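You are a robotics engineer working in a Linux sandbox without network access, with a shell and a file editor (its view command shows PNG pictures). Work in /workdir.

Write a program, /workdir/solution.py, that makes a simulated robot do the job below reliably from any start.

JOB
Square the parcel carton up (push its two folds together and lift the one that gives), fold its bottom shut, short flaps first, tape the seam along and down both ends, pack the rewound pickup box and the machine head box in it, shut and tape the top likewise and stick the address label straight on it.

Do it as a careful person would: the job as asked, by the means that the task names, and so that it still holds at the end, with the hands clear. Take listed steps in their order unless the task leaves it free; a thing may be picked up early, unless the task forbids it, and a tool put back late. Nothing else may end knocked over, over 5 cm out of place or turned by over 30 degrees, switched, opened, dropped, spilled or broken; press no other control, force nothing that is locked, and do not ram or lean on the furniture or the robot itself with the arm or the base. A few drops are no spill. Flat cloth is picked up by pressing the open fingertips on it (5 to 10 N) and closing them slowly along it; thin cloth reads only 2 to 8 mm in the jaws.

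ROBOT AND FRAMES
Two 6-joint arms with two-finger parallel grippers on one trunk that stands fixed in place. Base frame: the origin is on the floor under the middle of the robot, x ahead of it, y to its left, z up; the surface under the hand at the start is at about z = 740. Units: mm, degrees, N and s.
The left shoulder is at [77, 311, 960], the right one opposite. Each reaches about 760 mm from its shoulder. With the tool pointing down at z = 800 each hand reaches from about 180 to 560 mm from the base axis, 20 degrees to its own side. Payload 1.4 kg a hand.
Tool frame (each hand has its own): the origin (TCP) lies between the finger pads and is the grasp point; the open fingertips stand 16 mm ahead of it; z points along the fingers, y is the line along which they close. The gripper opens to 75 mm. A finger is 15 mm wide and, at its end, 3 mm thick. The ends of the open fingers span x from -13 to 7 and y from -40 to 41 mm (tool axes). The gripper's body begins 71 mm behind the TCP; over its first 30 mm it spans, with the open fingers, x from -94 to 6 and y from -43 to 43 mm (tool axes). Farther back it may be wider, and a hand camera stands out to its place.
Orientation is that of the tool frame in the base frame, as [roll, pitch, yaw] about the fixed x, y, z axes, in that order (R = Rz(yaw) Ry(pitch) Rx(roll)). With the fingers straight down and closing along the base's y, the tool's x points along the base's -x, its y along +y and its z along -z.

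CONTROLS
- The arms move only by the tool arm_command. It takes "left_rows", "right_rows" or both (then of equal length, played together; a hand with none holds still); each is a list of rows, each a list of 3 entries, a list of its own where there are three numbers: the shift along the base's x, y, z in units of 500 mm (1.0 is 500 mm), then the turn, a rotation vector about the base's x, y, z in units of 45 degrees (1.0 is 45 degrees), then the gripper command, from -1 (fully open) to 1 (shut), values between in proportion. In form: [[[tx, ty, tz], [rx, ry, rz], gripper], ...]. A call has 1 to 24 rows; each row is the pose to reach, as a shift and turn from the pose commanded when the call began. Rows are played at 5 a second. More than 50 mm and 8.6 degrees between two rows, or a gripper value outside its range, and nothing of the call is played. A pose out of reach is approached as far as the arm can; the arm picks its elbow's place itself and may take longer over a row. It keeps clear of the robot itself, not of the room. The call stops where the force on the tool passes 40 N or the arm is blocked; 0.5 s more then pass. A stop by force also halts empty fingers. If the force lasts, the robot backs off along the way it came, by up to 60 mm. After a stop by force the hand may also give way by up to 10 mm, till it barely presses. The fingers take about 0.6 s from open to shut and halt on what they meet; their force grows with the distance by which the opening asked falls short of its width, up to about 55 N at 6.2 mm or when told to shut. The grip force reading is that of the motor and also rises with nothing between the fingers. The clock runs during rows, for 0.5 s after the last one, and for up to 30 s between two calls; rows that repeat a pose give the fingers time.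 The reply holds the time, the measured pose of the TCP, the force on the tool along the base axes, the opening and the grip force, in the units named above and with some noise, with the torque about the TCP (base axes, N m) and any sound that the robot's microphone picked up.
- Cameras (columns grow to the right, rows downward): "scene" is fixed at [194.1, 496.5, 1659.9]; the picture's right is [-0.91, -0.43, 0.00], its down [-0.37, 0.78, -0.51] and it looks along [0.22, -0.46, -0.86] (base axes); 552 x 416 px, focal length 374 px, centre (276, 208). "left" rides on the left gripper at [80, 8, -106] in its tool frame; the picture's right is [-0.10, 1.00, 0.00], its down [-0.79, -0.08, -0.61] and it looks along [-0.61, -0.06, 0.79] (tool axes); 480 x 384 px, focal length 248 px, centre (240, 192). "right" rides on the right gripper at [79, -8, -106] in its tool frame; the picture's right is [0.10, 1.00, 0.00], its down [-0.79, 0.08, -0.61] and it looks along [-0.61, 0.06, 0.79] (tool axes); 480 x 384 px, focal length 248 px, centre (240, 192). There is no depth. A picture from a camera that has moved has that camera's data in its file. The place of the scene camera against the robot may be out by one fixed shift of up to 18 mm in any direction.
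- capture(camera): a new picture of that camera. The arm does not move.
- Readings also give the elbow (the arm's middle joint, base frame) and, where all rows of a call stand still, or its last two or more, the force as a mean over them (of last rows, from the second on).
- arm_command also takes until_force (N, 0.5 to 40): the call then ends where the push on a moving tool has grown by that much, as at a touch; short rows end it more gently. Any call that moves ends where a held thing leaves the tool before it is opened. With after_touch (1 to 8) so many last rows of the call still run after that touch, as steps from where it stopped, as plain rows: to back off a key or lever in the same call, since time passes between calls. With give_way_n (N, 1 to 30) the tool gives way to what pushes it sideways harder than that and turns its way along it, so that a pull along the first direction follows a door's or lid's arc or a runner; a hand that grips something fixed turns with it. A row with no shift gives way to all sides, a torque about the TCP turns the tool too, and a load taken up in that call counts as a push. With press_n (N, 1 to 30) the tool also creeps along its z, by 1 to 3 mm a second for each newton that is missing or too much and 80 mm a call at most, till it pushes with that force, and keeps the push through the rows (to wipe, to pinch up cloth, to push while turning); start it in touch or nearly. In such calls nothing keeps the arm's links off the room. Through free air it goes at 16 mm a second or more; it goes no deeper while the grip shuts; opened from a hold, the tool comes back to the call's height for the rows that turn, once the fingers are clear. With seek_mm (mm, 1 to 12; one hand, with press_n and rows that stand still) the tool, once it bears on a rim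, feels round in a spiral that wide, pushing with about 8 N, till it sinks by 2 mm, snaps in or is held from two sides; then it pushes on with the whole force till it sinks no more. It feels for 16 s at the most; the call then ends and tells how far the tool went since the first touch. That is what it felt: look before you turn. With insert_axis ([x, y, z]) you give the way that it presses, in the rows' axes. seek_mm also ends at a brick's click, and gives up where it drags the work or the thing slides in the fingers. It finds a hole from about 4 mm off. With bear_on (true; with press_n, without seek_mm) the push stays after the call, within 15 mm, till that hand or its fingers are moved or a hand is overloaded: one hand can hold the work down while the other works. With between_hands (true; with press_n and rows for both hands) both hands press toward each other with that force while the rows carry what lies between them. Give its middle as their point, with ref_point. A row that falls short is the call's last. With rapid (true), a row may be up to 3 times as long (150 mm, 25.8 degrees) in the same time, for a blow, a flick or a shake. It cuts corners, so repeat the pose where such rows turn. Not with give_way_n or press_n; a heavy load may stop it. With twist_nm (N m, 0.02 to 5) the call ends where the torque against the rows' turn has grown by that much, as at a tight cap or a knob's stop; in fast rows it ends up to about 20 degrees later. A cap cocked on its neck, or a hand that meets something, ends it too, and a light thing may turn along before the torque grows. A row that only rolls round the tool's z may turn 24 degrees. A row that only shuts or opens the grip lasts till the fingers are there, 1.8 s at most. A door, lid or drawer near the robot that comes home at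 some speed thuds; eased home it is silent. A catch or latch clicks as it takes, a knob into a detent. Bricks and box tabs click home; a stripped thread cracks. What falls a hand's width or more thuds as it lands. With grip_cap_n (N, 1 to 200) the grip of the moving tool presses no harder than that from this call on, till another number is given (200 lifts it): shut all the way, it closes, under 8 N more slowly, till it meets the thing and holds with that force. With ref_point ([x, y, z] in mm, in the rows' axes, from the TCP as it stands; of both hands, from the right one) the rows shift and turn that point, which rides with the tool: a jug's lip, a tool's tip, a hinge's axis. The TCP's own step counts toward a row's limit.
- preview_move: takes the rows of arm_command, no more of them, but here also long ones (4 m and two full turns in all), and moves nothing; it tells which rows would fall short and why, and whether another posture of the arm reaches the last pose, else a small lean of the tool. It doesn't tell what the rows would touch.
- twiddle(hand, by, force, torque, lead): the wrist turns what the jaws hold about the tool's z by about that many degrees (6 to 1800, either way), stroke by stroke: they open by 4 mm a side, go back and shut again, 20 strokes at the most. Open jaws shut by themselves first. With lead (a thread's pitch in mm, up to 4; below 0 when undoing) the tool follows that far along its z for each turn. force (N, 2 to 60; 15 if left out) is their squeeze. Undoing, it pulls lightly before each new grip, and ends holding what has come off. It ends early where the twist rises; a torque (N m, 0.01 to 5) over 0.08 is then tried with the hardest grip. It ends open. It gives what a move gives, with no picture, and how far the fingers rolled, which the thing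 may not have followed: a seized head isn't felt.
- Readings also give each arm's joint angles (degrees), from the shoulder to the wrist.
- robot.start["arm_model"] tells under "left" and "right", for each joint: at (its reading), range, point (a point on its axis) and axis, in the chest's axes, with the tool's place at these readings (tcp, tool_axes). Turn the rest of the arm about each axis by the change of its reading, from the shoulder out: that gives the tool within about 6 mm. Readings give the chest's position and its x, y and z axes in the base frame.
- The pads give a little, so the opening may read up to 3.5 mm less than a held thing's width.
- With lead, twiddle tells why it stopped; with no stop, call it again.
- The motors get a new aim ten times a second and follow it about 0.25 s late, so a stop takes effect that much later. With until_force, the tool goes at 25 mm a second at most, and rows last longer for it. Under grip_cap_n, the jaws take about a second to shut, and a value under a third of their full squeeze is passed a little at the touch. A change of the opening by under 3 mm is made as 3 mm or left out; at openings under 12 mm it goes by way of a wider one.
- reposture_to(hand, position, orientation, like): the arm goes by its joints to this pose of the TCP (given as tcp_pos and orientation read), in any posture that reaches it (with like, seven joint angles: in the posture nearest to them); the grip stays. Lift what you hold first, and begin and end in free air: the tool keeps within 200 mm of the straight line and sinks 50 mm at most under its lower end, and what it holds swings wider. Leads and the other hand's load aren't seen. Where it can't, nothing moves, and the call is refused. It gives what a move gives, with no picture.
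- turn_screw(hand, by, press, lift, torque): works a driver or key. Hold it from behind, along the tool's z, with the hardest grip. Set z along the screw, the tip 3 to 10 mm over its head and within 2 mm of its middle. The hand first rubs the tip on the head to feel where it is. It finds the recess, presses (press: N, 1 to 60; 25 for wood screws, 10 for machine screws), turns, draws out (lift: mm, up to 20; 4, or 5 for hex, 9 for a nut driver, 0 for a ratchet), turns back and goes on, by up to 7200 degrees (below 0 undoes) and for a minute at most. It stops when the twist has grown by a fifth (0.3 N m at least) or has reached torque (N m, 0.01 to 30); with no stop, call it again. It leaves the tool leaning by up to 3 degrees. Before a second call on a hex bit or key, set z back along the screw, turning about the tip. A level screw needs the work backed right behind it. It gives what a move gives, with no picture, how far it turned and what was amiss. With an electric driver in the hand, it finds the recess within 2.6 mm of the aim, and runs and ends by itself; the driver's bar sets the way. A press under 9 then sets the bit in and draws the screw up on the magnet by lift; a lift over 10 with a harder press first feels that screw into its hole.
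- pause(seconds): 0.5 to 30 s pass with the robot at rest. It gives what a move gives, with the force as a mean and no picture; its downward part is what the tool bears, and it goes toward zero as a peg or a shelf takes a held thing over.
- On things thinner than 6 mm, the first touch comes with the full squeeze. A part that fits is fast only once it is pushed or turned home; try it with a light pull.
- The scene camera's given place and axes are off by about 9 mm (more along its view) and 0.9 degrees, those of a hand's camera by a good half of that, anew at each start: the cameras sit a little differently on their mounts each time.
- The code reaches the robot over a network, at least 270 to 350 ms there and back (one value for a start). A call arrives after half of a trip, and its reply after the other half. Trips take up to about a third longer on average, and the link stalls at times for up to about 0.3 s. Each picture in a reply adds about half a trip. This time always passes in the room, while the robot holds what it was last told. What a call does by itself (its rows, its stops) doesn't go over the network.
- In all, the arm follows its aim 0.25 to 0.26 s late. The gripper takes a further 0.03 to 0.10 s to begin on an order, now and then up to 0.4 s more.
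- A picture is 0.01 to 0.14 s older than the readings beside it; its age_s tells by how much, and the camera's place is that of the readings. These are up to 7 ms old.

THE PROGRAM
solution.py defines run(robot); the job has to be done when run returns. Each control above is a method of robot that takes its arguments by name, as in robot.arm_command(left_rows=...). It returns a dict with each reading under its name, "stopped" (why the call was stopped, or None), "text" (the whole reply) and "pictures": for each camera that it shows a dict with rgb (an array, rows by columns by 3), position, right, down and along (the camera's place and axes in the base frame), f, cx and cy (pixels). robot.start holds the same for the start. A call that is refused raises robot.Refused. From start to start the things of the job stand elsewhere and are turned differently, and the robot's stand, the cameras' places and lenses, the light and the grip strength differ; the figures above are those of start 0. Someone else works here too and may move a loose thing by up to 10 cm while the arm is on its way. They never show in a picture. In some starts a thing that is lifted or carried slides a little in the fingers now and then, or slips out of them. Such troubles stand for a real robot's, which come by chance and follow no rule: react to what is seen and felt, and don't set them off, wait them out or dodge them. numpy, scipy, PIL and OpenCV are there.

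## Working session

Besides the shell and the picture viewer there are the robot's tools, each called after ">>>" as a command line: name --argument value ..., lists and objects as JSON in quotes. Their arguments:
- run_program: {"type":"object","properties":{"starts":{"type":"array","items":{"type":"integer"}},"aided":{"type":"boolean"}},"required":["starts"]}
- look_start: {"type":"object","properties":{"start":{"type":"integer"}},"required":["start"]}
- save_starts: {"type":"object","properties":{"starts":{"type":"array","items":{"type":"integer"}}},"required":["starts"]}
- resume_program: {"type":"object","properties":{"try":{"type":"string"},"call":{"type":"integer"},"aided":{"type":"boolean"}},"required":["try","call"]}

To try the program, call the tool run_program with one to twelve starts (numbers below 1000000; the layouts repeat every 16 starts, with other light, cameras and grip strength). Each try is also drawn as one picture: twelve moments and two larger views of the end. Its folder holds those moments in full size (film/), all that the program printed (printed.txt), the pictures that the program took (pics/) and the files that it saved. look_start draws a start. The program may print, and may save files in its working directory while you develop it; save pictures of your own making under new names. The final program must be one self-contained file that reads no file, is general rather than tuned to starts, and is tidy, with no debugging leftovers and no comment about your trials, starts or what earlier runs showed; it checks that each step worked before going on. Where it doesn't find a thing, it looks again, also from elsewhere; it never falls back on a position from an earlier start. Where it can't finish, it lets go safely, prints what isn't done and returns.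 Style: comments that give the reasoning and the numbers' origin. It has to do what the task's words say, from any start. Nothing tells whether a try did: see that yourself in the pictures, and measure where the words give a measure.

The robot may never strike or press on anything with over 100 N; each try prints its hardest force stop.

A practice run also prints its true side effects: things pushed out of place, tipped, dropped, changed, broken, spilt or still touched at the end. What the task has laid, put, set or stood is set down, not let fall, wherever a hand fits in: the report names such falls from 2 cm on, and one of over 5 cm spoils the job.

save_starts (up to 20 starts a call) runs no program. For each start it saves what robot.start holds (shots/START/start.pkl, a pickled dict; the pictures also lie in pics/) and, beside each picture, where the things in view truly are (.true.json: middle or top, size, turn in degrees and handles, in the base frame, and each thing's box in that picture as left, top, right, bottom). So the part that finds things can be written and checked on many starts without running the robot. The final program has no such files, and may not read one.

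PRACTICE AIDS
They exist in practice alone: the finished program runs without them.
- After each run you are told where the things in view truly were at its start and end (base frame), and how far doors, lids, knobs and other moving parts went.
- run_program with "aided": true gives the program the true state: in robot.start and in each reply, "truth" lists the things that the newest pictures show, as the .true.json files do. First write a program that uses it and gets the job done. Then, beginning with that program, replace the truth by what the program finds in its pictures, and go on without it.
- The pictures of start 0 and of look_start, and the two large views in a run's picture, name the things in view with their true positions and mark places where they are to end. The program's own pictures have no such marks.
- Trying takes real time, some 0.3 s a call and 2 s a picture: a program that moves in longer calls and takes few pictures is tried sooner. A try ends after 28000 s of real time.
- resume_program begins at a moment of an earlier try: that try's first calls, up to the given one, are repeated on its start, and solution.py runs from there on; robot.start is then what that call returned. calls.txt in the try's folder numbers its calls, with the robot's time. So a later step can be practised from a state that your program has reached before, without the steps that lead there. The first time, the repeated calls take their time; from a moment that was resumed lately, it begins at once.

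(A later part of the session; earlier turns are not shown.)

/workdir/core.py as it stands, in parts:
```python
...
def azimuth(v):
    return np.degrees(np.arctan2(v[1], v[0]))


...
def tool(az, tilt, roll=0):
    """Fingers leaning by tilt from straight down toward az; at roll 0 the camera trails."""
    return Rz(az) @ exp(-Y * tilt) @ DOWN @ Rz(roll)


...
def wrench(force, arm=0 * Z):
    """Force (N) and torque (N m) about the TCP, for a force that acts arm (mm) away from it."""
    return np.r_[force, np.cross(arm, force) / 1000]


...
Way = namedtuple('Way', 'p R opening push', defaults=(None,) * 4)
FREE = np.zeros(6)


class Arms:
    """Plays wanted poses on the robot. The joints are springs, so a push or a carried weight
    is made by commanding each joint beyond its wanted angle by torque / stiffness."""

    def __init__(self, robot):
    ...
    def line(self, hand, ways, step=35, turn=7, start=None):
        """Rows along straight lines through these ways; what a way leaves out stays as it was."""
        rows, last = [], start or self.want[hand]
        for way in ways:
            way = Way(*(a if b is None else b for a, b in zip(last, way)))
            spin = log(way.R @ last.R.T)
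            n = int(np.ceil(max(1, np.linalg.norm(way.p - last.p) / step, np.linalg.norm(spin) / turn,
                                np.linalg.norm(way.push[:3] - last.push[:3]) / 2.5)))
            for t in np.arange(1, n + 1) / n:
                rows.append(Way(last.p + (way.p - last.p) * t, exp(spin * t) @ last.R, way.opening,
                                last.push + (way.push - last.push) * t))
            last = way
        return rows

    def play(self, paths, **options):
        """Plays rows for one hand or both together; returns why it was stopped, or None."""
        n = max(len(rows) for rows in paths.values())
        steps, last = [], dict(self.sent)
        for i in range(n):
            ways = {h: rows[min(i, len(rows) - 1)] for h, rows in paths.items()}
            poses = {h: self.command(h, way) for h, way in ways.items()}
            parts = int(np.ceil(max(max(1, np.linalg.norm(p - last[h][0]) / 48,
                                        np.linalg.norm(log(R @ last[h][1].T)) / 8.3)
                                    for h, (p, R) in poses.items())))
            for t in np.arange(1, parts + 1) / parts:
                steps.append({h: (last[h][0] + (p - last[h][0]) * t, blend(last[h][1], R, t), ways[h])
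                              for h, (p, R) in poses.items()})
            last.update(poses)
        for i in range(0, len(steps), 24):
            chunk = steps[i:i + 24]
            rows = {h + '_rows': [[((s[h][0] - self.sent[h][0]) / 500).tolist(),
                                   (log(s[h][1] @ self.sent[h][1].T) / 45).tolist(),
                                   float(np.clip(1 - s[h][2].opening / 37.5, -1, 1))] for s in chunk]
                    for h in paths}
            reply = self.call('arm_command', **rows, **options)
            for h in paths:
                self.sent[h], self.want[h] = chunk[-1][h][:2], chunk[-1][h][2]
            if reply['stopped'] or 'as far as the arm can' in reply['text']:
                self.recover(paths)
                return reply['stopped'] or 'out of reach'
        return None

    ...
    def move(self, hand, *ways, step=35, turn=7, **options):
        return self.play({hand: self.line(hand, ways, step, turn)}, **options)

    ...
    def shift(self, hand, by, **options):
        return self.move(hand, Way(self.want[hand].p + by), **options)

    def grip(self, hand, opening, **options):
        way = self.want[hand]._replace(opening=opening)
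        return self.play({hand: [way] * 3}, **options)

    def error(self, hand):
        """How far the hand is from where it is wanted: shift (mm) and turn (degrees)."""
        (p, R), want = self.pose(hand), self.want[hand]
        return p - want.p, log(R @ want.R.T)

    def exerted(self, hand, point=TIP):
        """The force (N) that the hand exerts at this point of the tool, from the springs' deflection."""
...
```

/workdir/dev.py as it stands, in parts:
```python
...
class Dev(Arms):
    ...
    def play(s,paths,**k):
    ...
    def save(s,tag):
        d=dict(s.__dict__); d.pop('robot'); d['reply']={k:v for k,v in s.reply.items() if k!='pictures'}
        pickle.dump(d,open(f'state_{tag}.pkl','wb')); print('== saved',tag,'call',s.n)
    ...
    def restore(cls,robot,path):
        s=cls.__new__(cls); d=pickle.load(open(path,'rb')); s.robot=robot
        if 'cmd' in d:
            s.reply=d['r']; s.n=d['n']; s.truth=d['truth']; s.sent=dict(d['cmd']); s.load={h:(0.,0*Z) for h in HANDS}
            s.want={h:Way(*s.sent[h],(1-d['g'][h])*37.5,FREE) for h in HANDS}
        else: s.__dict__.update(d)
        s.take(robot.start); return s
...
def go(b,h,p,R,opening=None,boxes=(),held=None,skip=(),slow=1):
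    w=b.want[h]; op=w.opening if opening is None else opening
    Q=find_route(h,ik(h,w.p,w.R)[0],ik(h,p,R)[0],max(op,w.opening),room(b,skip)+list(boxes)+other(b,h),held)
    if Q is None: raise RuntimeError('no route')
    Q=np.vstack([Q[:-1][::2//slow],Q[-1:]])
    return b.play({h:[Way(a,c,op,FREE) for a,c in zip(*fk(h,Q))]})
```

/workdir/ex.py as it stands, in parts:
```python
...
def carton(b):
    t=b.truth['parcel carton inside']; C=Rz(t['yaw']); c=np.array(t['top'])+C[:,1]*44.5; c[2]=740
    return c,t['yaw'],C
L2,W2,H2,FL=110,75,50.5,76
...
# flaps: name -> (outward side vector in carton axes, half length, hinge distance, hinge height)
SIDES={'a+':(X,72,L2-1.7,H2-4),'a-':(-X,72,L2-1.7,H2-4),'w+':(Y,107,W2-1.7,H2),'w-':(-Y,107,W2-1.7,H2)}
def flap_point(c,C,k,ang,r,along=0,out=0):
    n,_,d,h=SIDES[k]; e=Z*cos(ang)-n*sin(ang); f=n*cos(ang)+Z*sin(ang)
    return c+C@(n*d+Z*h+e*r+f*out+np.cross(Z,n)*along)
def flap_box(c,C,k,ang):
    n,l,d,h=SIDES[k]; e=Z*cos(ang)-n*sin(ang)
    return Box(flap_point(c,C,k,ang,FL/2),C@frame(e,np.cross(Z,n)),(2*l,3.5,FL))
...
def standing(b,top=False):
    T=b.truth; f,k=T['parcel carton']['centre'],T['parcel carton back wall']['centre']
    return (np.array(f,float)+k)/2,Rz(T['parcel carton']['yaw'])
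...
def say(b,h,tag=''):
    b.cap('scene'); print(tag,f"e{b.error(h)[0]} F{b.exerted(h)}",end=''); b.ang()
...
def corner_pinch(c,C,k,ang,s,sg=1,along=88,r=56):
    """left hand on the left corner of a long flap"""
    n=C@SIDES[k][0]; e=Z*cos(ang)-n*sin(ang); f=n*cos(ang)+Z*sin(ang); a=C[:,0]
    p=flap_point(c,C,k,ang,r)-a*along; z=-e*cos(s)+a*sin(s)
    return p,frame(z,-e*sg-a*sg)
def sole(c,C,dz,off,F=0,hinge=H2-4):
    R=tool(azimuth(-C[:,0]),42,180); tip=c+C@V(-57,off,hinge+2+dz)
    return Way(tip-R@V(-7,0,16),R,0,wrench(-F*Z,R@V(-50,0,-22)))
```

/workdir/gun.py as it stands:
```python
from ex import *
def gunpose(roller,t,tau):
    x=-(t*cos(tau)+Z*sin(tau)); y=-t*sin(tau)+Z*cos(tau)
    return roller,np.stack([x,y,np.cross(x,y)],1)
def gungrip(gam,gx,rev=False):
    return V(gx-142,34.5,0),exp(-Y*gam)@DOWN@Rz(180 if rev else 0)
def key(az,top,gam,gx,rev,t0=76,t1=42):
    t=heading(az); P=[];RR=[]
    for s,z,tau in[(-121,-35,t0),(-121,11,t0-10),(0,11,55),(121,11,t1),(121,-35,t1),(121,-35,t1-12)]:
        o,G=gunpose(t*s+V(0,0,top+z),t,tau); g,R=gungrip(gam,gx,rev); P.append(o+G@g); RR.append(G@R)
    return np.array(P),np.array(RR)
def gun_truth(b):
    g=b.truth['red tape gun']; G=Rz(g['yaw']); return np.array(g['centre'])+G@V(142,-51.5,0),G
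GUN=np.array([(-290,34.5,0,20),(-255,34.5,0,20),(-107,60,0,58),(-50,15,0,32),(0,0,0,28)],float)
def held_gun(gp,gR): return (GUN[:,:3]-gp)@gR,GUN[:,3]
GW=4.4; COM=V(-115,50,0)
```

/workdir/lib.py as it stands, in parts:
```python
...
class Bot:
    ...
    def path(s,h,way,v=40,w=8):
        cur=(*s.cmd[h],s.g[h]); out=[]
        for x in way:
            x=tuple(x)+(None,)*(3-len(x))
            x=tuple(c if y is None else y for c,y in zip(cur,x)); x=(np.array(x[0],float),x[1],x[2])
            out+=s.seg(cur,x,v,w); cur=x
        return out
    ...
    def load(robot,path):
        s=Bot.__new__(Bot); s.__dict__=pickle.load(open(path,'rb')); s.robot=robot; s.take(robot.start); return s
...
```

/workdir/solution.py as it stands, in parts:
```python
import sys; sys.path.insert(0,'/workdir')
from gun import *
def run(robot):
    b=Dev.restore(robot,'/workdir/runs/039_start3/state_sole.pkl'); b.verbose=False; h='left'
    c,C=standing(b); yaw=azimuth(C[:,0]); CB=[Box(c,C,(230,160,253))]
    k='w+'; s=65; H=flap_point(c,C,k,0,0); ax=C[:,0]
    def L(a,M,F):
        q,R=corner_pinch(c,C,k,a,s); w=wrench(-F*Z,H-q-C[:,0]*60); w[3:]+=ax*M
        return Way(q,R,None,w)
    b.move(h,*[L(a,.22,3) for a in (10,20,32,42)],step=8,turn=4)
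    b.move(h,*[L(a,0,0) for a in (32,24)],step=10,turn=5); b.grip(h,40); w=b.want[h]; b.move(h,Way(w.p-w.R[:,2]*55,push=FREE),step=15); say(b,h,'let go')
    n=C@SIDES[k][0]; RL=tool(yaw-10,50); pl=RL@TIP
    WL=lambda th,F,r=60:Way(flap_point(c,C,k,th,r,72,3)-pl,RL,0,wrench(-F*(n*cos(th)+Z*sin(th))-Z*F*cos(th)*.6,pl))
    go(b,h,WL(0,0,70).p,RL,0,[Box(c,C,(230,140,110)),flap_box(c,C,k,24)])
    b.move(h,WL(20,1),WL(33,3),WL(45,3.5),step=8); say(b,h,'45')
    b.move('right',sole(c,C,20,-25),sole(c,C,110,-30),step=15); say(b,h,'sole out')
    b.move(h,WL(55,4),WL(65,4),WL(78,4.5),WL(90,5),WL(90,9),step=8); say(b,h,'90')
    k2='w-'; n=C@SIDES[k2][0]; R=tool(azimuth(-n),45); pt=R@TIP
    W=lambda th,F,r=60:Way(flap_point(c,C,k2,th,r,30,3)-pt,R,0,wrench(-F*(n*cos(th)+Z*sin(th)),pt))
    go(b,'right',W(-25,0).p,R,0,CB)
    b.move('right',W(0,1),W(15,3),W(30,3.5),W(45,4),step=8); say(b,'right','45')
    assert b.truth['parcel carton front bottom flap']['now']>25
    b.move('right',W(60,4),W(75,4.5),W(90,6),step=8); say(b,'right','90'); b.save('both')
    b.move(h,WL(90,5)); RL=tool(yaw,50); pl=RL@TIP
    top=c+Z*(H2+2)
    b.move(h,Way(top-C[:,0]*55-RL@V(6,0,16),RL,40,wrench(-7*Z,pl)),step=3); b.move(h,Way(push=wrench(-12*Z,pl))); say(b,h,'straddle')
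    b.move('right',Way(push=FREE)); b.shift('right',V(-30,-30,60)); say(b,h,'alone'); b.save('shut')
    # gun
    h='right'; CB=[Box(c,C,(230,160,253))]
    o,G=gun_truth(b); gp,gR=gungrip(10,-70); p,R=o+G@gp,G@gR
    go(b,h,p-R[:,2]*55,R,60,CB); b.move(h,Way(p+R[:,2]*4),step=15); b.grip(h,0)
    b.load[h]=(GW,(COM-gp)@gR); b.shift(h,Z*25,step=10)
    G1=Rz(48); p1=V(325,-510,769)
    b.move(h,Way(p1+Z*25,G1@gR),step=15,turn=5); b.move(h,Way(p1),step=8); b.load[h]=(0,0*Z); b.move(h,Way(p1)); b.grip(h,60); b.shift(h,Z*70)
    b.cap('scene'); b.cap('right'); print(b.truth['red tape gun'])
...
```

>>> resume_program --try "039_start3" --call 120 --aided true

```text
start 3: the program crashed; ended at 292 s after 17 calls; force stops 0; side effects: parcel back is still touched; parcel back bottom is still touched; picture: runs/041_start3/film.png
truly, at the start (base frame, mm): parcel carton middle [375.0, -42.0, 742.0], turned -99.0 degrees; rewound pickup box middle [441.0, 300.0, 772.0], turned 10.0 degrees; parcel carton inside top [331.0, -35.0, 818.0], turned -99.0 degrees; machine head box middle [458.0, 211.0, 769.0], turned 10.0 degrees; address label middle [602.0, 283.0, 827.0], turned -80.0 degrees; parcel carton front bottom flap middle [288.0, -28.0, 742.0], turned to 0.0 degrees (shut 90.0, open 0.0); parcel carton left bottom flap middle [297.0, 6.0, 748.0], turned to 0.0 degrees (shut 90.0, open 0.0); parcel carton left wall middle [381.0, -7.0, 748.0], turned to 2.0 degrees (shut 90.0, open 0.0); parcel carton back bottom flap middle [264.0, -176.0, 751.0], turned to 0.0 degrees (shut 90.0, open 0.0); parcel carton back wall middle [352.0, -190.0, 751.0], turned to 178.0 degrees (shut 90.0, open 0.0); parcel carton front top flap middle [463.0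, -56.0, 742.0], turned to 0.0 degrees (shut 90.0, open 0.0); parcel carton left top flap middle [465.0, -20.0, 748.0], turned to 0.0 degrees (shut 90.0, open 0.0); parcel carton back top flap middle [439.0, -204.0, 751.0], turned to 0.0 degrees (shut 90.0, open 0.0); olive work board middle [536.0, 271.0, 746.0], turned -80.0 degrees; label feeder middle [628.0, 288.0, 789.0], turned -80.0 degrees; red tape gun middle [434.0, -450.0, 769.0], turned -22.0 degrees
truly, at the end (base frame, mm): parcel carton middle [261.0, -219.0, 866.0], turned -74.0 degrees; rewound pickup box middle [441.0, 300.0, 772.0], turned 10.0 degrees; parcel carton inside top [335.0, -198.0, 911.0], turned -74.0 degrees; machine head box middle [458.0, 211.0, 769.0], turned 10.0 degrees; address label middle [602.0, 283.0, 827.0], turned -80.0 degrees; parcel carton back bottom flap middle [400.0, -186.0, 954.0], turned to 17.7 degrees (shut 90.0, open 0.0); parcel carton right bottom flap middle [358.0, -271.0, 915.0], turned to 87.9 degrees (shut 90.0, open 0.0); parcel carton front bottom flap middle [261.0, -219.0, 955.0], turned to -0.5 degrees (shut 90.0, open 0.0); parcel carton left wall middle [305.0, -93.0, 866.0], turned to 87.4 degrees (shut 90.0, open 0.0); parcel carton back wall middle [411.0, -182.0, 866.0], turned to 92.6 degrees (shut 90.0, open 0.0); parcel carton left bottom flap middle [314.0, -129.0, 924.0], turned to 73.3 degrees (shut 90.0, open 0.0); parcel carton left top flap middle [305.0, -94.0, 782.0], turned to 0.6 degrees (shut 90.0, open 0.0); parcel carton right wall middle [367.0, -308.0, 866.0], turned to 87.4 degrees (shut 90.0, open 0.0); parcel carton back top flap middle [411.0, -182.0, 778.0], turned to -1.1 degrees (shut 90.0, open 0.0); parcel carton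 front top flap middle [262.0, -219.0, 778.0], turned to 1.7 degrees (shut 90.0, open 0.0); red tape gun middle [434.0, -450.0, 769.0], turned -22.0 degrees
truly, parts that move: parcel carton front bottom flap turns from 90 (shut) to 0 (open) degrees: 0 at the start, -1.3 to 0 on the way, -0.5 at the end; parcel carton left bottom flap turns from 90 (shut) to 0 (open) degrees: 0 at the start, 0 to 96.2 on the way, 73.3 at the end; parcel carton left wall turns from 90 (shut) to 0 (open) degrees: 2 at the start, 2 to 87.5 on the way, 87.4 at the end; parcel carton back bottom flap turns from 90 (shut) to 0 (open) degrees: 0 at the start, -2.5 to 42 on the way, 17.7 at the end; parcel carton back wall turns from 90 (shut) to 0 (open) degrees: 178 at the start, 92.5 to 178 on the way, 92.6 at the end; parcel carton front top flap turns from 90 (shut) to 0 (open) degrees: 0 at the start, 0 to 2 on the way, 1.7 at the end; parcel carton left top flap turns from 90 (shut) to 0 (open) degrees: 0 at the start, 0 to 0.6 on the way, 0.6 at the end; parcel carton back top flap turns from 90 (shut) to 0 (open) degrees: 0 at the start, -1.5 to 0.9 on the way, -1.1 at the end
let go e[ 0.  -1.4 -1.9] F[-1.2  1.6  1. ]    bB=18 lB=96 lW=87 rB=104 [313, -191, 866] -89.0 90
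45 e[8.2 0.5 6.7] F[-3.2 -0.9 -5. ]    bB=37 lB=96 lW=87 rB=104 [311, -191, 866] -88.0 90
sole out e[-14.3   6.9 -12.3] F[-1.2 -0.8 -2.5]    bB=18 lB=74 lW=88 rB=88 [279, -209, 866] -78.0 90
90 e[-12.2  20.6 -39.8] F[-0.2  0.5 -2.4]    bB=18 lB=73 lW=87 rB=88 [261, -219, 867] -74.0 90
45 e[ 2.8 -1.  -2.7] F[-0.3  0.   0.2]    bB=18 lB=73 lW=87 rB=88 [261, -219, 866] -74.0 90
Traceback (most recent call last):
  File "solution.py", line 22, in run
    assert b.truth['parcel carton front bottom flap']['now']>25
           ^^^^^^^^^^^^^^^^^^^^^^^^^^^^^^^^^^^^^^^^^^^^^^^^^^^^
AssertionError
```

```bash
cd /workdir
python3 - <<'E'
s=open('/workdir/solution.py').read()
i=s.index("    b.move(h,*[L(a,0,0) for a in (32,24)]"); j=s.index("    top=c+Z*(H2+2)")
new='''    b.move('right',sole(c,C,20,-25),sole(c,C,100,-30),step=15); b.move(h,L(52,.25,3),turn=4); say(b,h,'sole out')
    n=C@SIDES[k][0]; R=tool(yaw+180,30,180); pt=R@TIP
    W=lambda th,F,r=58,up=0:Way(flap_point(c,C,k,th,r,-72,2)-pt+Z*up,R,0,wrench(-F*Z,pt))
    b.move('right',W(52,0,up=50),W(52,0,up=10),step=25); b.move('right',W(54,3.5),step=6); say(b,'right','took')
    b.grip(h,40); w=b.want[h]; b.move(h,Way(w.p-w.R[:,2]*55,push=FREE),step=15); say(b,'right','let go')
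    b.move('right',W(65,4.5),W(78,5),W(90,6),W(90,10),step=8); say(b,'right','90')
    k2='w-'; n=C@SIDES[k2][0]; RL=tool(yaw+25,45); pl=RL@TIP
    WL=lambda th,F,r=60:Way(flap_point(c,C,k2,th,r,-55,3)-pl,RL,0,wrench(-F*(n*cos(th)+Z*sin(th))-Z*F*cos(th)*.5,pl))
    go(b,h,WL(-25,0).p,RL,0,CB)
    b.move(h,WL(0,1),WL(15,2.5),WL(30,3.5),WL(45,4),step=8); say(b,h,'45')
    assert b.truth['parcel carton front bottom flap']['now']>25
    b.move(h,WL(60,4),WL(75,4.5),WL(90,6),step=8); say(b,h,'90'); b.save('both')
    RL=tool(yaw,50); pl=RL@TIP
'''
s=s[:i]+new+s[j:]
s=s.replace("b.shift('right',V(-30,-30,60))","b.shift('right',V(0,-30,60))")
open('/workdir/solution.py','w').write(s)
E
```

```text
(no output)
```

>>> resume_program --try "039_start3" --call 120 --aided true

```text
start 3: the program crashed; ended at 284 s after 16 calls; force stops 0; side effects: parcel back is still touched; parcel back bottom is still touched; picture: runs/042_start3/film.png
truly, at the start (base frame, mm): parcel carton middle [375.0, -42.0, 742.0], turned -99.0 degrees; rewound pickup box middle [441.0, 300.0, 772.0], turned 10.0 degrees; parcel carton inside top [331.0, -35.0, 818.0], turned -99.0 degrees; machine head box middle [458.0, 211.0, 769.0], turned 10.0 degrees; address label middle [602.0, 283.0, 827.0], turned -80.0 degrees; parcel carton front bottom flap middle [288.0, -28.0, 742.0], turned to 0.0 degrees (shut 90.0, open 0.0); parcel carton left bottom flap middle [297.0, 6.0, 748.0], turned to 0.0 degrees (shut 90.0, open 0.0); parcel carton left wall middle [381.0, -7.0, 748.0], turned to 2.0 degrees (shut 90.0, open 0.0); parcel carton back bottom flap middle [264.0, -176.0, 751.0], turned to 0.0 degrees (shut 90.0, open 0.0); parcel carton back wall middle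 [352.0, -190.0, 751.0], turned to 178.0 degrees (shut 90.0, open 0.0); parcel carton front top flap middle [463.0, -56.0, 742.0], turned to 0.0 degrees (shut 90.0, open 0.0); parcel carton left top flap middle [465.0, -20.0, 748.0], turned to 0.0 degrees (shut 90.0, open 0.0); parcel carton back top flap middle [439.0, -204.0, 751.0], turned to 0.0 degrees (shut 90.0, open 0.0); olive work board middle [536.0, 271.0, 746.0], turned -80.0 degrees; label feeder middle [628.0, 288.0, 789.0], turned -80.0 degrees; red tape gun middle [434.0, -450.0, 769.0], turned -22.0 degrees
truly, at the end (base frame, mm): parcel carton middle [266.0, -157.0, 866.0], turned -95.0 degrees; rewound pickup box middle [441.0, 300.0, 772.0], turned 10.0 degrees; parcel carton inside top [343.0, -163.0, 911.0], turned -95.0 degrees; machine head box middle [458.0, 211.0, 769.0], turned 10.0 degrees; address label middle [602.0, 283.0, 827.0], turned -80.0 degrees; parcel carton left bottom flap middle [347.0, -92.0, 920.0], turned to 79.1 degrees (shut 90.0, open 0.0); parcel carton back bottom flap middle [402.0, -174.0, 951.0], turned to 26.8 degrees (shut 90.0, open 0.0); parcel carton right bottom flap middle [338.0, -240.0, 914.0], turned to 88.2 degrees (shut 90.0, open 0.0); parcel carton left wall middle [352.0, -55.0, 866.0], turned to 87.4 degrees (shut 90.0, open 0.0); parcel carton right wall middle [334.0, -278.0, 866.0], turned to 87.4 degrees (shut 90.0, open 0.0); parcel carton front bottom flap middle [265.0, -157.0, 955.0], turned to -1.5 degrees (shut 90.0, open 0.0); parcel carton back wall middle [419.0, -176.0, 866.0], turned to 92.6 degrees (shut 90.0, open 0.0); parcel carton left top flap middle [352.0, -55.0, 782.0], turned to 0.6 degrees (shut 90.0, open 0.0); parcel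 carton back top flap middle [419.0, -176.0, 778.0], turned to -0.5 degrees (shut 90.0, open 0.0); parcel carton front top flap middle [267.0, -157.0, 778.0], turned to 0.9 degrees (shut 90.0, open 0.0); red tape gun middle [434.0, -450.0, 769.0], turned -22.0 degrees
truly, parts that move: parcel carton front bottom flap turns from 90 (shut) to 0 (open) degrees: 0 at the start, -2 to 0 on the way, -1.5 at the end; parcel carton left bottom flap turns from 90 (shut) to 0 (open) degrees: 0 at the start, 0 to 96 on the way, 79.1 at the end; parcel carton left wall turns from 90 (shut) to 0 (open) degrees: 2 at the start, 2 to 87.8 on the way, 87.4 at the end; parcel carton back bottom flap turns from 90 (shut) to 0 (open) degrees: 0 at the start, -2.5 to 52.2 on the way, 26.8 at the end; parcel carton back wall turns from 90 (shut) to 0 (open) degrees: 178 at the start, 92.2 to 178 on the way, 92.6 at the end; parcel carton front top flap turns from 90 (shut) to 0 (open) degrees: 0 at the start, 0 to 4 on the way, 0.9 at the end; parcel carton left top flap turns from 90 (shut) to 0 (open) degrees: 0 at the start, 0 to 0.6 on the way, 0.6 at the end; parcel carton back top flap turns from 90 (shut) to 0 (open) degrees: 0 at the start, -1.5 to 0.9 on the way, -0.5 at the end
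sole out e[2.3 0.  5.3] F[ 0.8 -1.1 -3.5]    bB=52 lB=85 lW=87 rB=89 [310, -190, 866] -89.0 90
  UNREACHABLE right 5 8 [-14.  25.  75.  88.  29.  72.] -0.0
took e[ 6.8 -6.  -1.2] F[-0.5  1.8 -3.8]    bB=52 lB=85 lW=87 rB=89 [310, -189, 866] -89.0 90
let go e[ 5.8 -6.6 -3. ] F[-0.3  1.9 -3.2]    bB=28 lB=80 lW=88 rB=88 [282, -171, 866] -88.0 90
90 e[ 5.5 -7.5 -2.4] F[ -0.1   2.  -10.3]    bB=27 lB=80 lW=88 rB=88 [265, -158, 867] -94.0 90
45 e[  6.2  18.2 -20.7] F[ 0.4 -0.9 -1.2]    bB=27 lB=79 lW=87 rB=88 [266, -157, 866] -95.0 90
Traceback (most recent call last):
  File "solution.py", line 21, in run
    assert b.truth['parcel carton front bottom flap']['now']>25
           ^^^^^^^^^^^^^^^^^^^^^^^^^^^^^^^^^^^^^^^^^^^^^^^^^^^^
AssertionError
```

```bash
cd /workdir
sed -i "s/SIDES={'a+':(X,72,L2-1.7,H2-4),'a-':(-X,72,L2-1.7,H2-4),'w+':(Y,107,W2-1.7,H2),'w-':(-Y,107,W2-1.7,H2)}/SIDES={'a+':(X,72,L2+1.7,H2-4),'a-':(-X,72,L2+1.7,H2-4),'w+':(Y,107,W2+1.7,H2),'w-':(-Y,107,W2+1.7,H2)}/" ex.py
python3 - <<'E'
s=open('/workdir/solution.py').read()
j=s.index("    top=c+Z*(H2+2)")
new='''import sys; sys.path.insert(0,'/workdir')
from gun import *
def run(robot):
    b=Dev.restore(robot,'/workdir/runs/035_start3/state_short.pkl'); b.verbose=False; h='left'
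    c,C=standing(b); yaw=azimuth(C[:,0]); CB=[Box(c,C,(230,160,253))]
    go(b,'right',V(330,-400,1000),tool(0,25),0,CB)
    k='w+'; s=75; P=lambda a:corner_pinch(c,C,k,a,s,along=95,r=44)
    p,R=P(-3)
    go(b,h,p-R[:,2]*55,R,50,CB); b.move(h,Way(p),step=15); b.grip(h,0); say(b,h,'pinched')
    w=sole(c,C,45,-20); go(b,'right',w.p+Z*50,w.R,0,CB); b.move('right',w,sole(c,C,-6,-20,4),step=10); say(b,'right','sole')
    H=flap_point(c,C,k,0,0); ax=C[:,0]
    def L(a,M,F):
        q,R=P(a); w=wrench(-F*Z,H-q-C[:,0]*70); w[3:]+=ax*M
        return Way(q,R,None,w)
    b.move(h,*[L(a,.22,3) for a in (10,20,32,42)],step=8,turn=4)
    b.move('right',sole(c,C,20,-25),sole(c,C,100,-30),step=15); b.move(h,L(55,.25,3),L(70,.28,3),turn=4); say(b,h,'70'); b.save('70')
    k2='w-'; n=C@SIDES[k2][0]; R=tool(azimuth(-n),45); pt=R@TIP
    W=lambda th,F,r=58:Way(flap_point(c,C,k2,th,r,30,3)-pt,R,0,wrench(-F*(n*cos(th)+Z*sin(th))-Z*F*cos(th)*.5,pt))
    go(b,'right',W(-25,0).p,R,0,CB)
    b.move('right',W(0,1),W(15,2.5),W(30,3.5),W(45,4),step=8); say(b,'right','45')
    assert b.truth['parcel carton front bottom flap']['now']>25
    b.move('right',W(60,4),W(75,4.5),W(90,6),W(90,10),step=8); say(b,'right','90'); b.save('near')
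    b.move(h,Way(push=FREE)); b.grip(h,20); w=b.want[h]; b.move(h,Way(w.p-w.R[:,2]*45+Z*10),step=15); say(b,h,'let go')
    n=C@SIDES[k][0]; RL=tool(yaw,50); pl=RL@TIP
    WL=lambda th,F,r=60:Way(flap_point(c,C,k,th,r,60,3)-pl,RL,0,wrench(-F*(n*cos(th)+Z*sin(th))-Z*F*cos(th)*.6,pl))
    go(b,h,WL(15,0,70).p,RL,0,[Box(c,C,(230,160,110)),flap_box(c,C,k,38)])
    b.move(h,WL(36,1),WL(50,3),WL(65,4),WL(78,4.5),WL(90,5),step=8); say(b,h,'90'); b.save('both')
'''
s=new+s[j:]
s=s.replace("b.shift('right',V(0,-30,60))","b.shift('right',V(-30,-30,60))")
open('/workdir/solution.py','w').write(s)
E
```

```text
(no output)
```

>>> resume_program --try "035_start3" --call 111 --aided true

```text
start 3: the program crashed; ended at 274 s after 17 calls; force stops 0; side effects: parcel back bottom is still touched; parcel front bottom is still touched; picture: runs/043_start3/film.png
truly, at the start (base frame, mm): parcel carton middle [375.0, -42.0, 742.0], turned -99.0 degrees; rewound pickup box middle [441.0, 300.0, 772.0], turned 10.0 degrees; parcel carton inside top [331.0, -35.0, 818.0], turned -99.0 degrees; machine head box middle [458.0, 211.0, 769.0], turned 10.0 degrees; address label middle [602.0, 283.0, 827.0], turned -80.0 degrees; parcel carton front bottom flap middle [288.0, -28.0, 742.0], turned to 0.0 degrees (shut 90.0, open 0.0); parcel carton left bottom flap middle [297.0, 6.0, 748.0], turned to 0.0 degrees (shut 90.0, open 0.0); parcel carton left wall middle [381.0, -7.0, 748.0], turned to 2.0 degrees (shut 90.0, open 0.0); parcel carton back bottom flap middle [264.0, -176.0, 751.0], turned to 0.0 degrees (shut 90.0, open 0.0); parcel carton back wall middle [352.0, -190.0, 751.0], turned to 178.0 degrees (shut 90.0, open 0.0); parcel carton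 front top flap middle [463.0, -56.0, 742.0], turned to 0.0 degrees (shut 90.0, open 0.0); parcel carton left top flap middle [465.0, -20.0, 748.0], turned to 0.0 degrees (shut 90.0, open 0.0); parcel carton back top flap middle [439.0, -204.0, 751.0], turned to 0.0 degrees (shut 90.0, open 0.0); olive work board middle [536.0, 271.0, 746.0], turned -80.0 degrees; label feeder middle [628.0, 288.0, 789.0], turned -80.0 degrees; red tape gun middle [434.0, -450.0, 769.0], turned -22.0 degrees
truly, at the end (base frame, mm): parcel carton middle [326.0, -190.0, 866.0], turned -86.0 degrees; rewound pickup box middle [441.0, 300.0, 772.0], turned 10.0 degrees; parcel carton inside top [403.0, -185.0, 911.0], turned -86.0 degrees; machine head box middle [458.0, 211.0, 769.0], turned 10.0 degrees; address label middle [602.0, 283.0, 827.0], turned -80.0 degrees; parcel carton front bottom flap middle [330.0, -190.0, 955.0], turned to 5.9 degrees (shut 90.0, open 0.0); parcel carton left bottom flap middle [396.0, -114.0, 915.0], turned to 87.6 degrees (shut 90.0, open 0.0); parcel carton left wall middle [395.0, -76.0, 866.0], turned to 87.4 degrees (shut 90.0, open 0.0); parcel carton back bottom flap middle [444.0, -188.0, 930.0], turned to 70.3 degrees (shut 90.0, open 0.0); parcel carton right bottom flap middle [409.0, -261.0, 914.0], turned to 89.2 degrees (shut 90.0, open 0.0); parcel carton back wall middle [480.0, -186.0, 866.0], turned to 92.6 degrees (shut 90.0, open 0.0); parcel carton right wall middle [411.0, -299.0, 866.0], turned to 87.4 degrees (shut 90.0, open 0.0); parcel carton left top flap middle [395.0, -77.0, 782.0], turned to 0.6 degrees (shut 90.0, open 0.0); parcel carton front top flap middle [326.0, -190.0, 778.0], turned to 0.7 degrees (shut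 90.0, open 0.0); parcel carton back top flap middle [478.0, -186.0, 778.0], turned to 2.7 degrees (shut 90.0, open 0.0); carton leaflet middle [738.0, -174.0, 873.0], turned -94.0 degrees
truly, parts that move: parcel carton front bottom flap turns from 90 (shut) to 0 (open) degrees: 0 at the start, -1.4 to 6.1 on the way, 5.9 at the end; parcel carton left bottom flap turns from 90 (shut) to 0 (open) degrees: 0 at the start, 0 to 95.2 on the way, 87.6 at the end; parcel carton left wall turns from 90 (shut) to 0 (open) degrees: 2 at the start, 2 to 87.9 on the way, 87.4 at the end; parcel carton back bottom flap turns from 90 (shut) to 0 (open) degrees: 0 at the start, -4.8 to 70.3 on the way, 70.3 at the end; parcel carton back wall turns from 90 (shut) to 0 (open) degrees: 178 at the start, 92.1 to 178 on the way, 92.6 at the end; parcel carton front top flap turns from 90 (shut) to 0 (open) degrees: 0 at the start, 0 to 2.1 on the way, 0.7 at the end; parcel carton left top flap turns from 90 (shut) to 0 (open) degrees: 0 at the start, 0 to 0.6 on the way, 0.6 at the end; parcel carton back top flap turns from 90 (shut) to 0 (open) degrees: 0 at the start, 0 to 2.7 on the way, 2.7 at the end
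pinched e[-1.5  1.3  0.1] F[ 0.1 -0.6 -0.3]    bB=-3 lB=64 lW=87 rB=68 [317, -190, 866] -88.0 90
sole e[ 1.8 -0.7 -3.6] F[-0.5  0.2 -1.8]    bB=-3 lB=95 lW=87 rB=103 [317, -191, 866] -89.0 90
70 e[4.7 1.2 7.7] F[-0.6  0.2 -2.7]    bB=70 lB=88 lW=87 rB=89 [313, -189, 866] -89.0 90
== saved 70 call 124
45 e[-21.3  -6.  -21.7] F[ 3.7  0.3 -0.6]    bB=70 bT=3 fB=6 lB=88 lW=87 rB=89 [326, -190, 866] -86.0 90
Traceback (most recent call last):
  File "solution.py", line 21, in run
    assert b.truth['parcel carton front bottom flap']['now']>25
           ^^^^^^^^^^^^^^^^^^^^^^^^^^^^^^^^^^^^^^^^^^^^^^^^^^^^
AssertionError
```

```bash
cd /workdir
python3 - <<'E'
s=open('/workdir/solution.py').read()
i=s.index("    b=Dev.restore"); j=s.index("    H=flap_point")
s=s[:i]+'''    b=Dev.restore(robot,'/workdir/runs/039_start3/state_sole.pkl'); b.verbose=False; h='left'
    c,C=standing(b); yaw=azimuth(C[:,0]); CB=[Box(c,C,(230,160,253))]
    k='w+'; s=65; P=lambda a:corner_pinch(c,C,k,a,s)
'''+s[j:]
s=s.replace("b.move(h,L(55,.25,3),L(70,.28,3),turn=4); say(b,h,'70'); b.save('70')","b.move(h,L(45,.25,4),turn=4); say(b,h,'45'); b.save('45')")
s=s.replace("-Z*F*cos(th)*.5,pt",",pt").replace("-Z*F*cos(th)*.6,pl",",pl").replace("r=58:Way","r=62:Way")
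s=s.replace("b.grip(h,20); w=b.want[h]; b.move(h,Way(w.p-w.R[:,2]*45+Z*10),step=15)","b.move(h,L(25,0,0),turn=5); b.grip(h,40); w=b.want[h]; b.move(h,Way(w.p-w.R[:,2]*55),step=15)")
s=s.replace("WL(15,0,70).p,RL,0,[Box(c,C,(230,160,110)),flap_box(c,C,k,38)]","WL(-5,0,68).p,RL,0,[Box(c,C,(230,160,110)),flap_box(c,C,k,20)]").replace("WL(36,1),WL(50,3)","WL(20,1),WL(35,3),WL(50,3.5)")
open('/workdir/solution.py','w').write(s)
E
```

```text
(no output)
```

>>> resume_program --try "039_start3" --call 120 --aided true

```text
start 3: the program crashed; ended at 274 s after 8 calls; force stops 0; side effects: parcel back bottom is still touched; parcel front bottom is still touched; picture: runs/044_start3/film.png
truly, at the start (base frame, mm): parcel carton middle [375.0, -42.0, 742.0], turned -99.0 degrees; rewound pickup box middle [441.0, 300.0, 772.0], turned 10.0 degrees; parcel carton inside top [331.0, -35.0, 818.0], turned -99.0 degrees; machine head box middle [458.0, 211.0, 769.0], turned 10.0 degrees; address label middle [602.0, 283.0, 827.0], turned -80.0 degrees; parcel carton front bottom flap middle [288.0, -28.0, 742.0], turned to 0.0 degrees (shut 90.0, open 0.0); parcel carton left bottom flap middle [297.0, 6.0, 748.0], turned to 0.0 degrees (shut 90.0, open 0.0); parcel carton left wall middle [381.0, -7.0, 748.0], turned to 2.0 degrees (shut 90.0, open 0.0); parcel carton back bottom flap middle [264.0, -176.0, 751.0], turned to 0.0 degrees (shut 90.0, open 0.0); parcel carton back wall middle [352.0, -190.0, 751.0], turned to 178.0 degrees (shut 90.0, open 0.0); parcel carton front top flap middle [463.0, -56.0, 742.0], turned to 0.0 degrees (shut 90.0, open 0.0); parcel carton left top flap middle [465.0, -20.0, 748.0], turned to 0.0 degrees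 (shut 90.0, open 0.0); parcel carton back top flap middle [439.0, -204.0, 751.0], turned to 0.0 degrees (shut 90.0, open 0.0); olive work board middle [536.0, 271.0, 746.0], turned -80.0 degrees; label feeder middle [628.0, 288.0, 789.0], turned -80.0 degrees; red tape gun middle [434.0, -450.0, 769.0], turned -22.0 degrees
truly, at the end (base frame, mm): parcel carton middle [332.0, -189.0, 866.0], turned -85.0 degrees; rewound pickup box middle [441.0, 300.0, 772.0], turned 10.0 degrees; parcel carton inside top [409.0, -183.0, 911.0], turned -85.0 degrees; machine head box middle [458.0, 211.0, 769.0], turned 10.0 degrees; address label middle [602.0, 283.0, 827.0], turned -80.0 degrees; parcel carton front bottom flap middle [336.0, -189.0, 955.0], turned to 5.8 degrees (shut 90.0, open 0.0); parcel carton left bottom flap middle [401.0, -112.0, 917.0], turned to 84.5 degrees (shut 90.0, open 0.0); parcel carton back bottom flap middle [459.0, -184.0, 944.0], turned to 45.6 degrees (shut 90.0, open 0.0); parcel carton left wall middle [399.0, -74.0, 866.0], turned to 87.8 degrees (shut 90.0, open 0.0); parcel carton right bottom flap middle [417.0, -259.0, 914.0], turned to 88.5 degrees (shut 90.0, open 0.0); parcel carton back wall middle [486.0, -181.0, 866.0], turned to 92.2 degrees (shut 90.0, open 0.0); parcel carton right wall middle [419.0, -297.0, 866.0], turned to 87.8 degrees (shut 90.0, open 0.0); parcel carton left top flap middle [399.0, -74.0, 782.0], turned to 0.6 degrees (shut 90.0, open 0.0); parcel carton front top flap middle [332.0, -189.0, 778.0], turned to -0.1 degrees (shut 90.0, open 0.0); parcel carton back top flap middle [484.0, -182.0, 778.0], turned to 2.6 degrees (shut 90.0, open 0.0); carton leaflet middle [738.0, -174.0, 873.0], turned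 -94.0 degrees
truly, parts that move: parcel carton front bottom flap turns from 90 (shut) to 0 (open) degrees: 0 at the start, -1.3 to 5.8 on the way, 5.8 at the end; parcel carton left bottom flap turns from 90 (shut) to 0 (open) degrees: 0 at the start, 0 to 96 on the way, 84.5 at the end; parcel carton left wall turns from 90 (shut) to 0 (open) degrees: 2 at the start, 2 to 87.8 on the way, 87.8 at the end; parcel carton back bottom flap turns from 90 (shut) to 0 (open) degrees: 0 at the start, -2.5 to 45.6 on the way, 45.6 at the end; parcel carton back wall turns from 90 (shut) to 0 (open) degrees: 178 at the start, 92.2 to 178 on the way, 92.2 at the end; parcel carton front top flap turns from 90 (shut) to 0 (open) degrees: 0 at the start, -0.1 to 0.5 on the way, -0.1 at the end; parcel carton left top flap turns from 90 (shut) to 0 (open) degrees: 0 at the start, 0 to 0.6 on the way, 0.6 at the end; parcel carton back top flap turns from 90 (shut) to 0 (open) degrees: 0 at the start, 0 to 2.6 on the way, 2.6 at the end
45 e[1.4 0.3 3.7] F[ 1.  -1.4 -4.6]    bB=45 lB=84 lW=87 rB=89 [313, -190, 866] -89.0 90
== saved 45 call 124
45 e[-18.2  -6.4 -19.4] F[3.3 0.4 0.6]    bB=46 bT=3 fB=6 lB=84 lW=88 rB=88 [332, -189, 866] -85.0 90
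Traceback (most recent call last):
  File "solution.py", line 17, in run
    assert b.truth['parcel carton front bottom flap']['now']>25
           ^^^^^^^^^^^^^^^^^^^^^^^^^^^^^^^^^^^^^^^^^^^^^^^^^^^^
AssertionError
```

```bash
cd /workdir; python3 - <<'E'
s=open('/workdir/solution.py').read()
i=s.index("    b=Dev.restore"); j=s.index("    b.move(h,Way(push=FREE)); b.move(h,L(25")
s=s[:i]+'''    b=Dev.restore(robot,'/workdir/runs/044_start3/state_45.pkl'); b.verbose=False; h='left'
    c,C=standing(b); yaw=azimuth(C[:,0]); CB=[Box(c,C,(230,160,253))]
    k='w+'; s=65; P=lambda a:corner_pinch(c,C,k,a,s)
    H=flap_point(c,C,k,0,0); ax=C[:,0]
    def L(a,M,F):
        q,R=P(a); w=wrench(-F*Z,H-q-C[:,0]*70); w[3:]+=ax*M
        return Way(q,R,None,w)
    k2='w-'; n=C@SIDES[k2][0]
    def W(th,F,r=64):
        R=tool(azimuth(-n),np.interp(th,[0,90],[58,25])); pt=R@TIP
        return Way(flap_point(c,C,k2,th,r,10,3)-pt,R,0,wrench(-F*(n*cos(th)+Z*sin(th)),pt))
    go(b,'right',*W(-25,0)[:2],0,CB)
    def both(*steps):
        l=L(45,.25,8); A=[]
        for th,F in steps:
            w=W(th,F); f=w.push[:3]*V(1,1,0); A.append((l._replace(push=l.push+wrench(-f,w.p+w.R@TIP-l.p)),w))
        b.play({'left':[a[0] for a in A],'right':[a[1] for a in A]}); print('L',b.error('left')[0],b.exerted('left'),end=' R '); say(b,'right',steps[-1])
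    both((-15,0),(-8,0),(-2,0),(3,1.5),(8,3))
    both((12,4),(18,4.5)); both((24,4.5),(30,4.5)); both((38,4.5),(45,4.5))
    assert b.truth['parcel carton front bottom flap']['now']>25
    both((52,5),(60,5),(68,5)); both((76,5),(84,5),(90,6),(90,8),(90,10)); b.save('near')
'''+s[j:]
open('/workdir/solution.py','w').write(s)
E
```

```text
(no output)
```

>>> resume_program --try "044_start3" --call 124 --aided true

```text
start 3: the program crashed; ended at 273 s after 3 calls; force stops 0; side effects: parcel back bottom is still touched; picture: runs/045_start3/film.png
truly, at the start (base frame, mm): parcel carton middle [375.0, -42.0, 742.0], turned -99.0 degrees; rewound pickup box middle [441.0, 300.0, 772.0], turned 10.0 degrees; parcel carton inside top [331.0, -35.0, 818.0], turned -99.0 degrees; machine head box middle [458.0, 211.0, 769.0], turned 10.0 degrees; address label middle [602.0, 283.0, 827.0], turned -80.0 degrees; parcel carton front bottom flap middle [288.0, -28.0, 742.0], turned to 0.0 degrees (shut 90.0, open 0.0); parcel carton left bottom flap middle [297.0, 6.0, 748.0], turned to 0.0 degrees (shut 90.0, open 0.0); parcel carton left wall middle [381.0, -7.0, 748.0], turned to 2.0 degrees (shut 90.0, open 0.0); parcel carton back bottom flap middle [264.0, -176.0, 751.0], turned to 0.0 degrees (shut 90.0, open 0.0); parcel carton back wall middle [352.0, -190.0, 751.0], turned to 178.0 degrees (shut 90.0, open 0.0); parcel carton front top flap middle [463.0, -56.0, 742.0], turned to 0.0 degrees (shut 90.0, open 0.0); parcel carton left top flap middle [465.0, -20.0, 748.0], turned to 0.0 degrees (shut 90.0, open 0.0); parcel carton back top flap middle [439.0, -204.0, 751.0], turned to 0.0 degrees (shut 90.0, open 0.0); olive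 work board middle [536.0, 271.0, 746.0], turned -80.0 degrees; label feeder middle [628.0, 288.0, 789.0], turned -80.0 degrees; red tape gun middle [434.0, -450.0, 769.0], turned -22.0 degrees
truly, at the end (base frame, mm): parcel carton middle [313.0, -190.0, 866.0], turned -89.0 degrees; rewound pickup box middle [441.0, 300.0, 772.0], turned 10.0 degrees; parcel carton inside top [390.0, -188.0, 911.0], turned -89.0 degrees; machine head box middle [458.0, 211.0, 769.0], turned 10.0 degrees; address label middle [602.0, 283.0, 827.0], turned -80.0 degrees; parcel carton front bottom flap middle [312.0, -190.0, 955.0], turned to -1.2 degrees (shut 90.0, open 0.0); parcel carton left bottom flap middle [387.0, -118.0, 917.0], turned to 84.0 degrees (shut 90.0, open 0.0); parcel carton back bottom flap middle [440.0, -194.0, 944.0], turned to 44.7 degrees (shut 90.0, open 0.0); parcel carton left wall middle [389.0, -80.0, 866.0], turned to 87.4 degrees (shut 90.0, open 0.0); parcel carton back wall middle [467.0, -194.0, 866.0], turned to 92.6 degrees (shut 90.0, open 0.0); parcel carton right bottom flap middle [393.0, -265.0, 914.0], turned to 88.6 degrees (shut 90.0, open 0.0); parcel carton left top flap middle [389.0, -80.0, 782.0], turned to 0.6 degrees (shut 90.0, open 0.0); parcel carton back top flap middle [466.0, -194.0, 778.0], turned to 1.2 degrees (shut 90.0, open 0.0); parcel carton right wall middle [392.0, -304.0, 866.0], turned to 87.4 degrees (shut 90.0, open 0.0); parcel carton front top flap middle [313.0, -190.0, 778.0], turned to 0.1 degrees (shut 90.0, open 0.0); carton leaflet middle [738.0, -174.0, 873.0], turned -94.0 degrees
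truly, parts that move: parcel carton front bottom flap turns from 90 (shut) to 0 (open) degrees: 0 at the start, -1.3 to 0 on the way, -1.2 at the end; parcel carton left bottom flap turns from 90 (shut) to 0 (open) degrees: 0 at the start, 0 to 96 on the way, 84 at the end; parcel carton left wall turns from 90 (shut) to 0 (open) degrees: 2 at the start, 2 to 87.6 on the way, 87.4 at the end; parcel carton back bottom flap turns from 90 (shut) to 0 (open) degrees: 0 at the start, -2.5 to 44.7 on the way, 44.7 at the end; parcel carton back wall turns from 90 (shut) to 0 (open) degrees: 178 at the start, 92.4 to 178 on the way, 92.6 at the end; parcel carton front top flap turns from 90 (shut) to 0 (open) degrees: 0 at the start, 0 to 0.5 on the way, 0.1 at the end; parcel carton left top flap turns from 90 (shut) to 0 (open) degrees: 0 at the start, 0 to 0.6 on the way, 0.6 at the end; parcel carton back top flap turns from 90 (shut) to 0 (open) degrees: 0 at the start, 0 to 1.2 on the way, 1.2 at the end
Traceback (most recent call last):
  File "solution.py", line 21, in run
    both((-15,0),(-8,0),(-2,0),(3,1.5),(8,3))
    ~~~~^^^^^^^^^^^^^^^^^^^^^^^^^^^^^^^^^^^^^
  File "solution.py", line 20, in both
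    b.play({'left':[a[0] for a in A],'right':[a[1] for a in A]}); print('L',b.error('left')[0],b.exerted('left'),end=' R '); say(b,'right',steps[-1])
    ~~~~~~^^^^^^^^^^^^^^^^^^^^^^^^^^^^^^^^^^^^^^^^^^^^^^^^^^^^^^
  File "/workdir/dev.py", line 21, in play
    r=super().play(paths,**k)
  File "/workdir/core.py", line 333, in play
    float(np.clip(1 - s[h][2].opening / 37.5, -1, 1))] for s in chunk]
                      ~~~~~~~~~~~~~~~~^~~~~~
TypeError: unsupported operand type(s) for /: 'NoneType' and 'float'
```

```bash
cd /workdir; python3 - <<'E'
s=open('core.py').read()
s=s.replace("""        n = max(len(rows) for rows in paths.values())
        steps, last = [], dict(self.sent)
""","""        paths = {h: list(itertools.accumulate(rows, fill, initial=self.want[h]))[1:] for h, rows in paths.items()}
        n = max(len(rows) for rows in paths.values())
        steps, last = [], dict(self.sent)
""")
s=s.replace("way = Way(*(a if b is None else b for a, b in zip(last, way)))","way = fill(last, way)")
s=s.replace("""FREE = np.zeros(6)
""","""FREE = np.zeros(6)


def fill(last, way):
    \"\"\"What a way leaves out stays as it was.\"\"\"
    return Way(*(a if b is None else b for a, b in zip(last, way)))
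""")
open('core.py','w').write(s)
E
cat > dry.py <<'E'
"""dry run: python3 -O dry.py [start]  (hands go where they are wanted; truth stays)"""
import sys,os,pickle; sys.path.insert(0,'/workdir'); os.makedirs('/tmp/dry',exist_ok=True); os.chdir('/tmp/dry')
import dev; from dev import *
st=pickle.load(open(f'/workdir/shots/{sys.argv[1] if sys.argv[1:] else 3}/start.pkl','rb'))
class Robot: start=st; Refused=RuntimeError
def call(s,name,**k):
    s.n+=1; r=dict(s.reply); r.update(stopped=None,text='',pictures=st['pictures']); s.reply=r; return r
Dev.call=call
old=Arms.play
def play(s,paths,**k):
    r=old(s,paths,**k)
    for h in paths:
        s.reply[h+'_tcp_pos']=s.want[h].p; s.reply[h+'_orientation']=Rotation.from_matrix(s.want[h].R).as_euler('xyz',degrees=True)
    return r
Arms.play=play
import builtins; P=print
builtins.print=lambda *a,**k:P(*a,**k) if any('UNREACH' in str(x) or str(x).startswith('!') for x in a) else None
import runpy; runpy.run_path('/workdir/solution.py')['run'](Robot()); P('dry ok')
E
python3 -O dry.py
```

```text
  UNREACHABLE right 27 28 [-26.   7. 143.  10.   1. 177.] -59.0
  UNREACHABLE right 4 5 [-26.  22. 147.  -9.   1. 177.] -59.0
  UNREACHABLE right 0 3 [-26.  22. 147.  -9.   1. 177.] -59.0
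  UNREACHABLE right 0 8 [-26.  18. 146.  -4.   1. 177.] -59.0
dry ok
```

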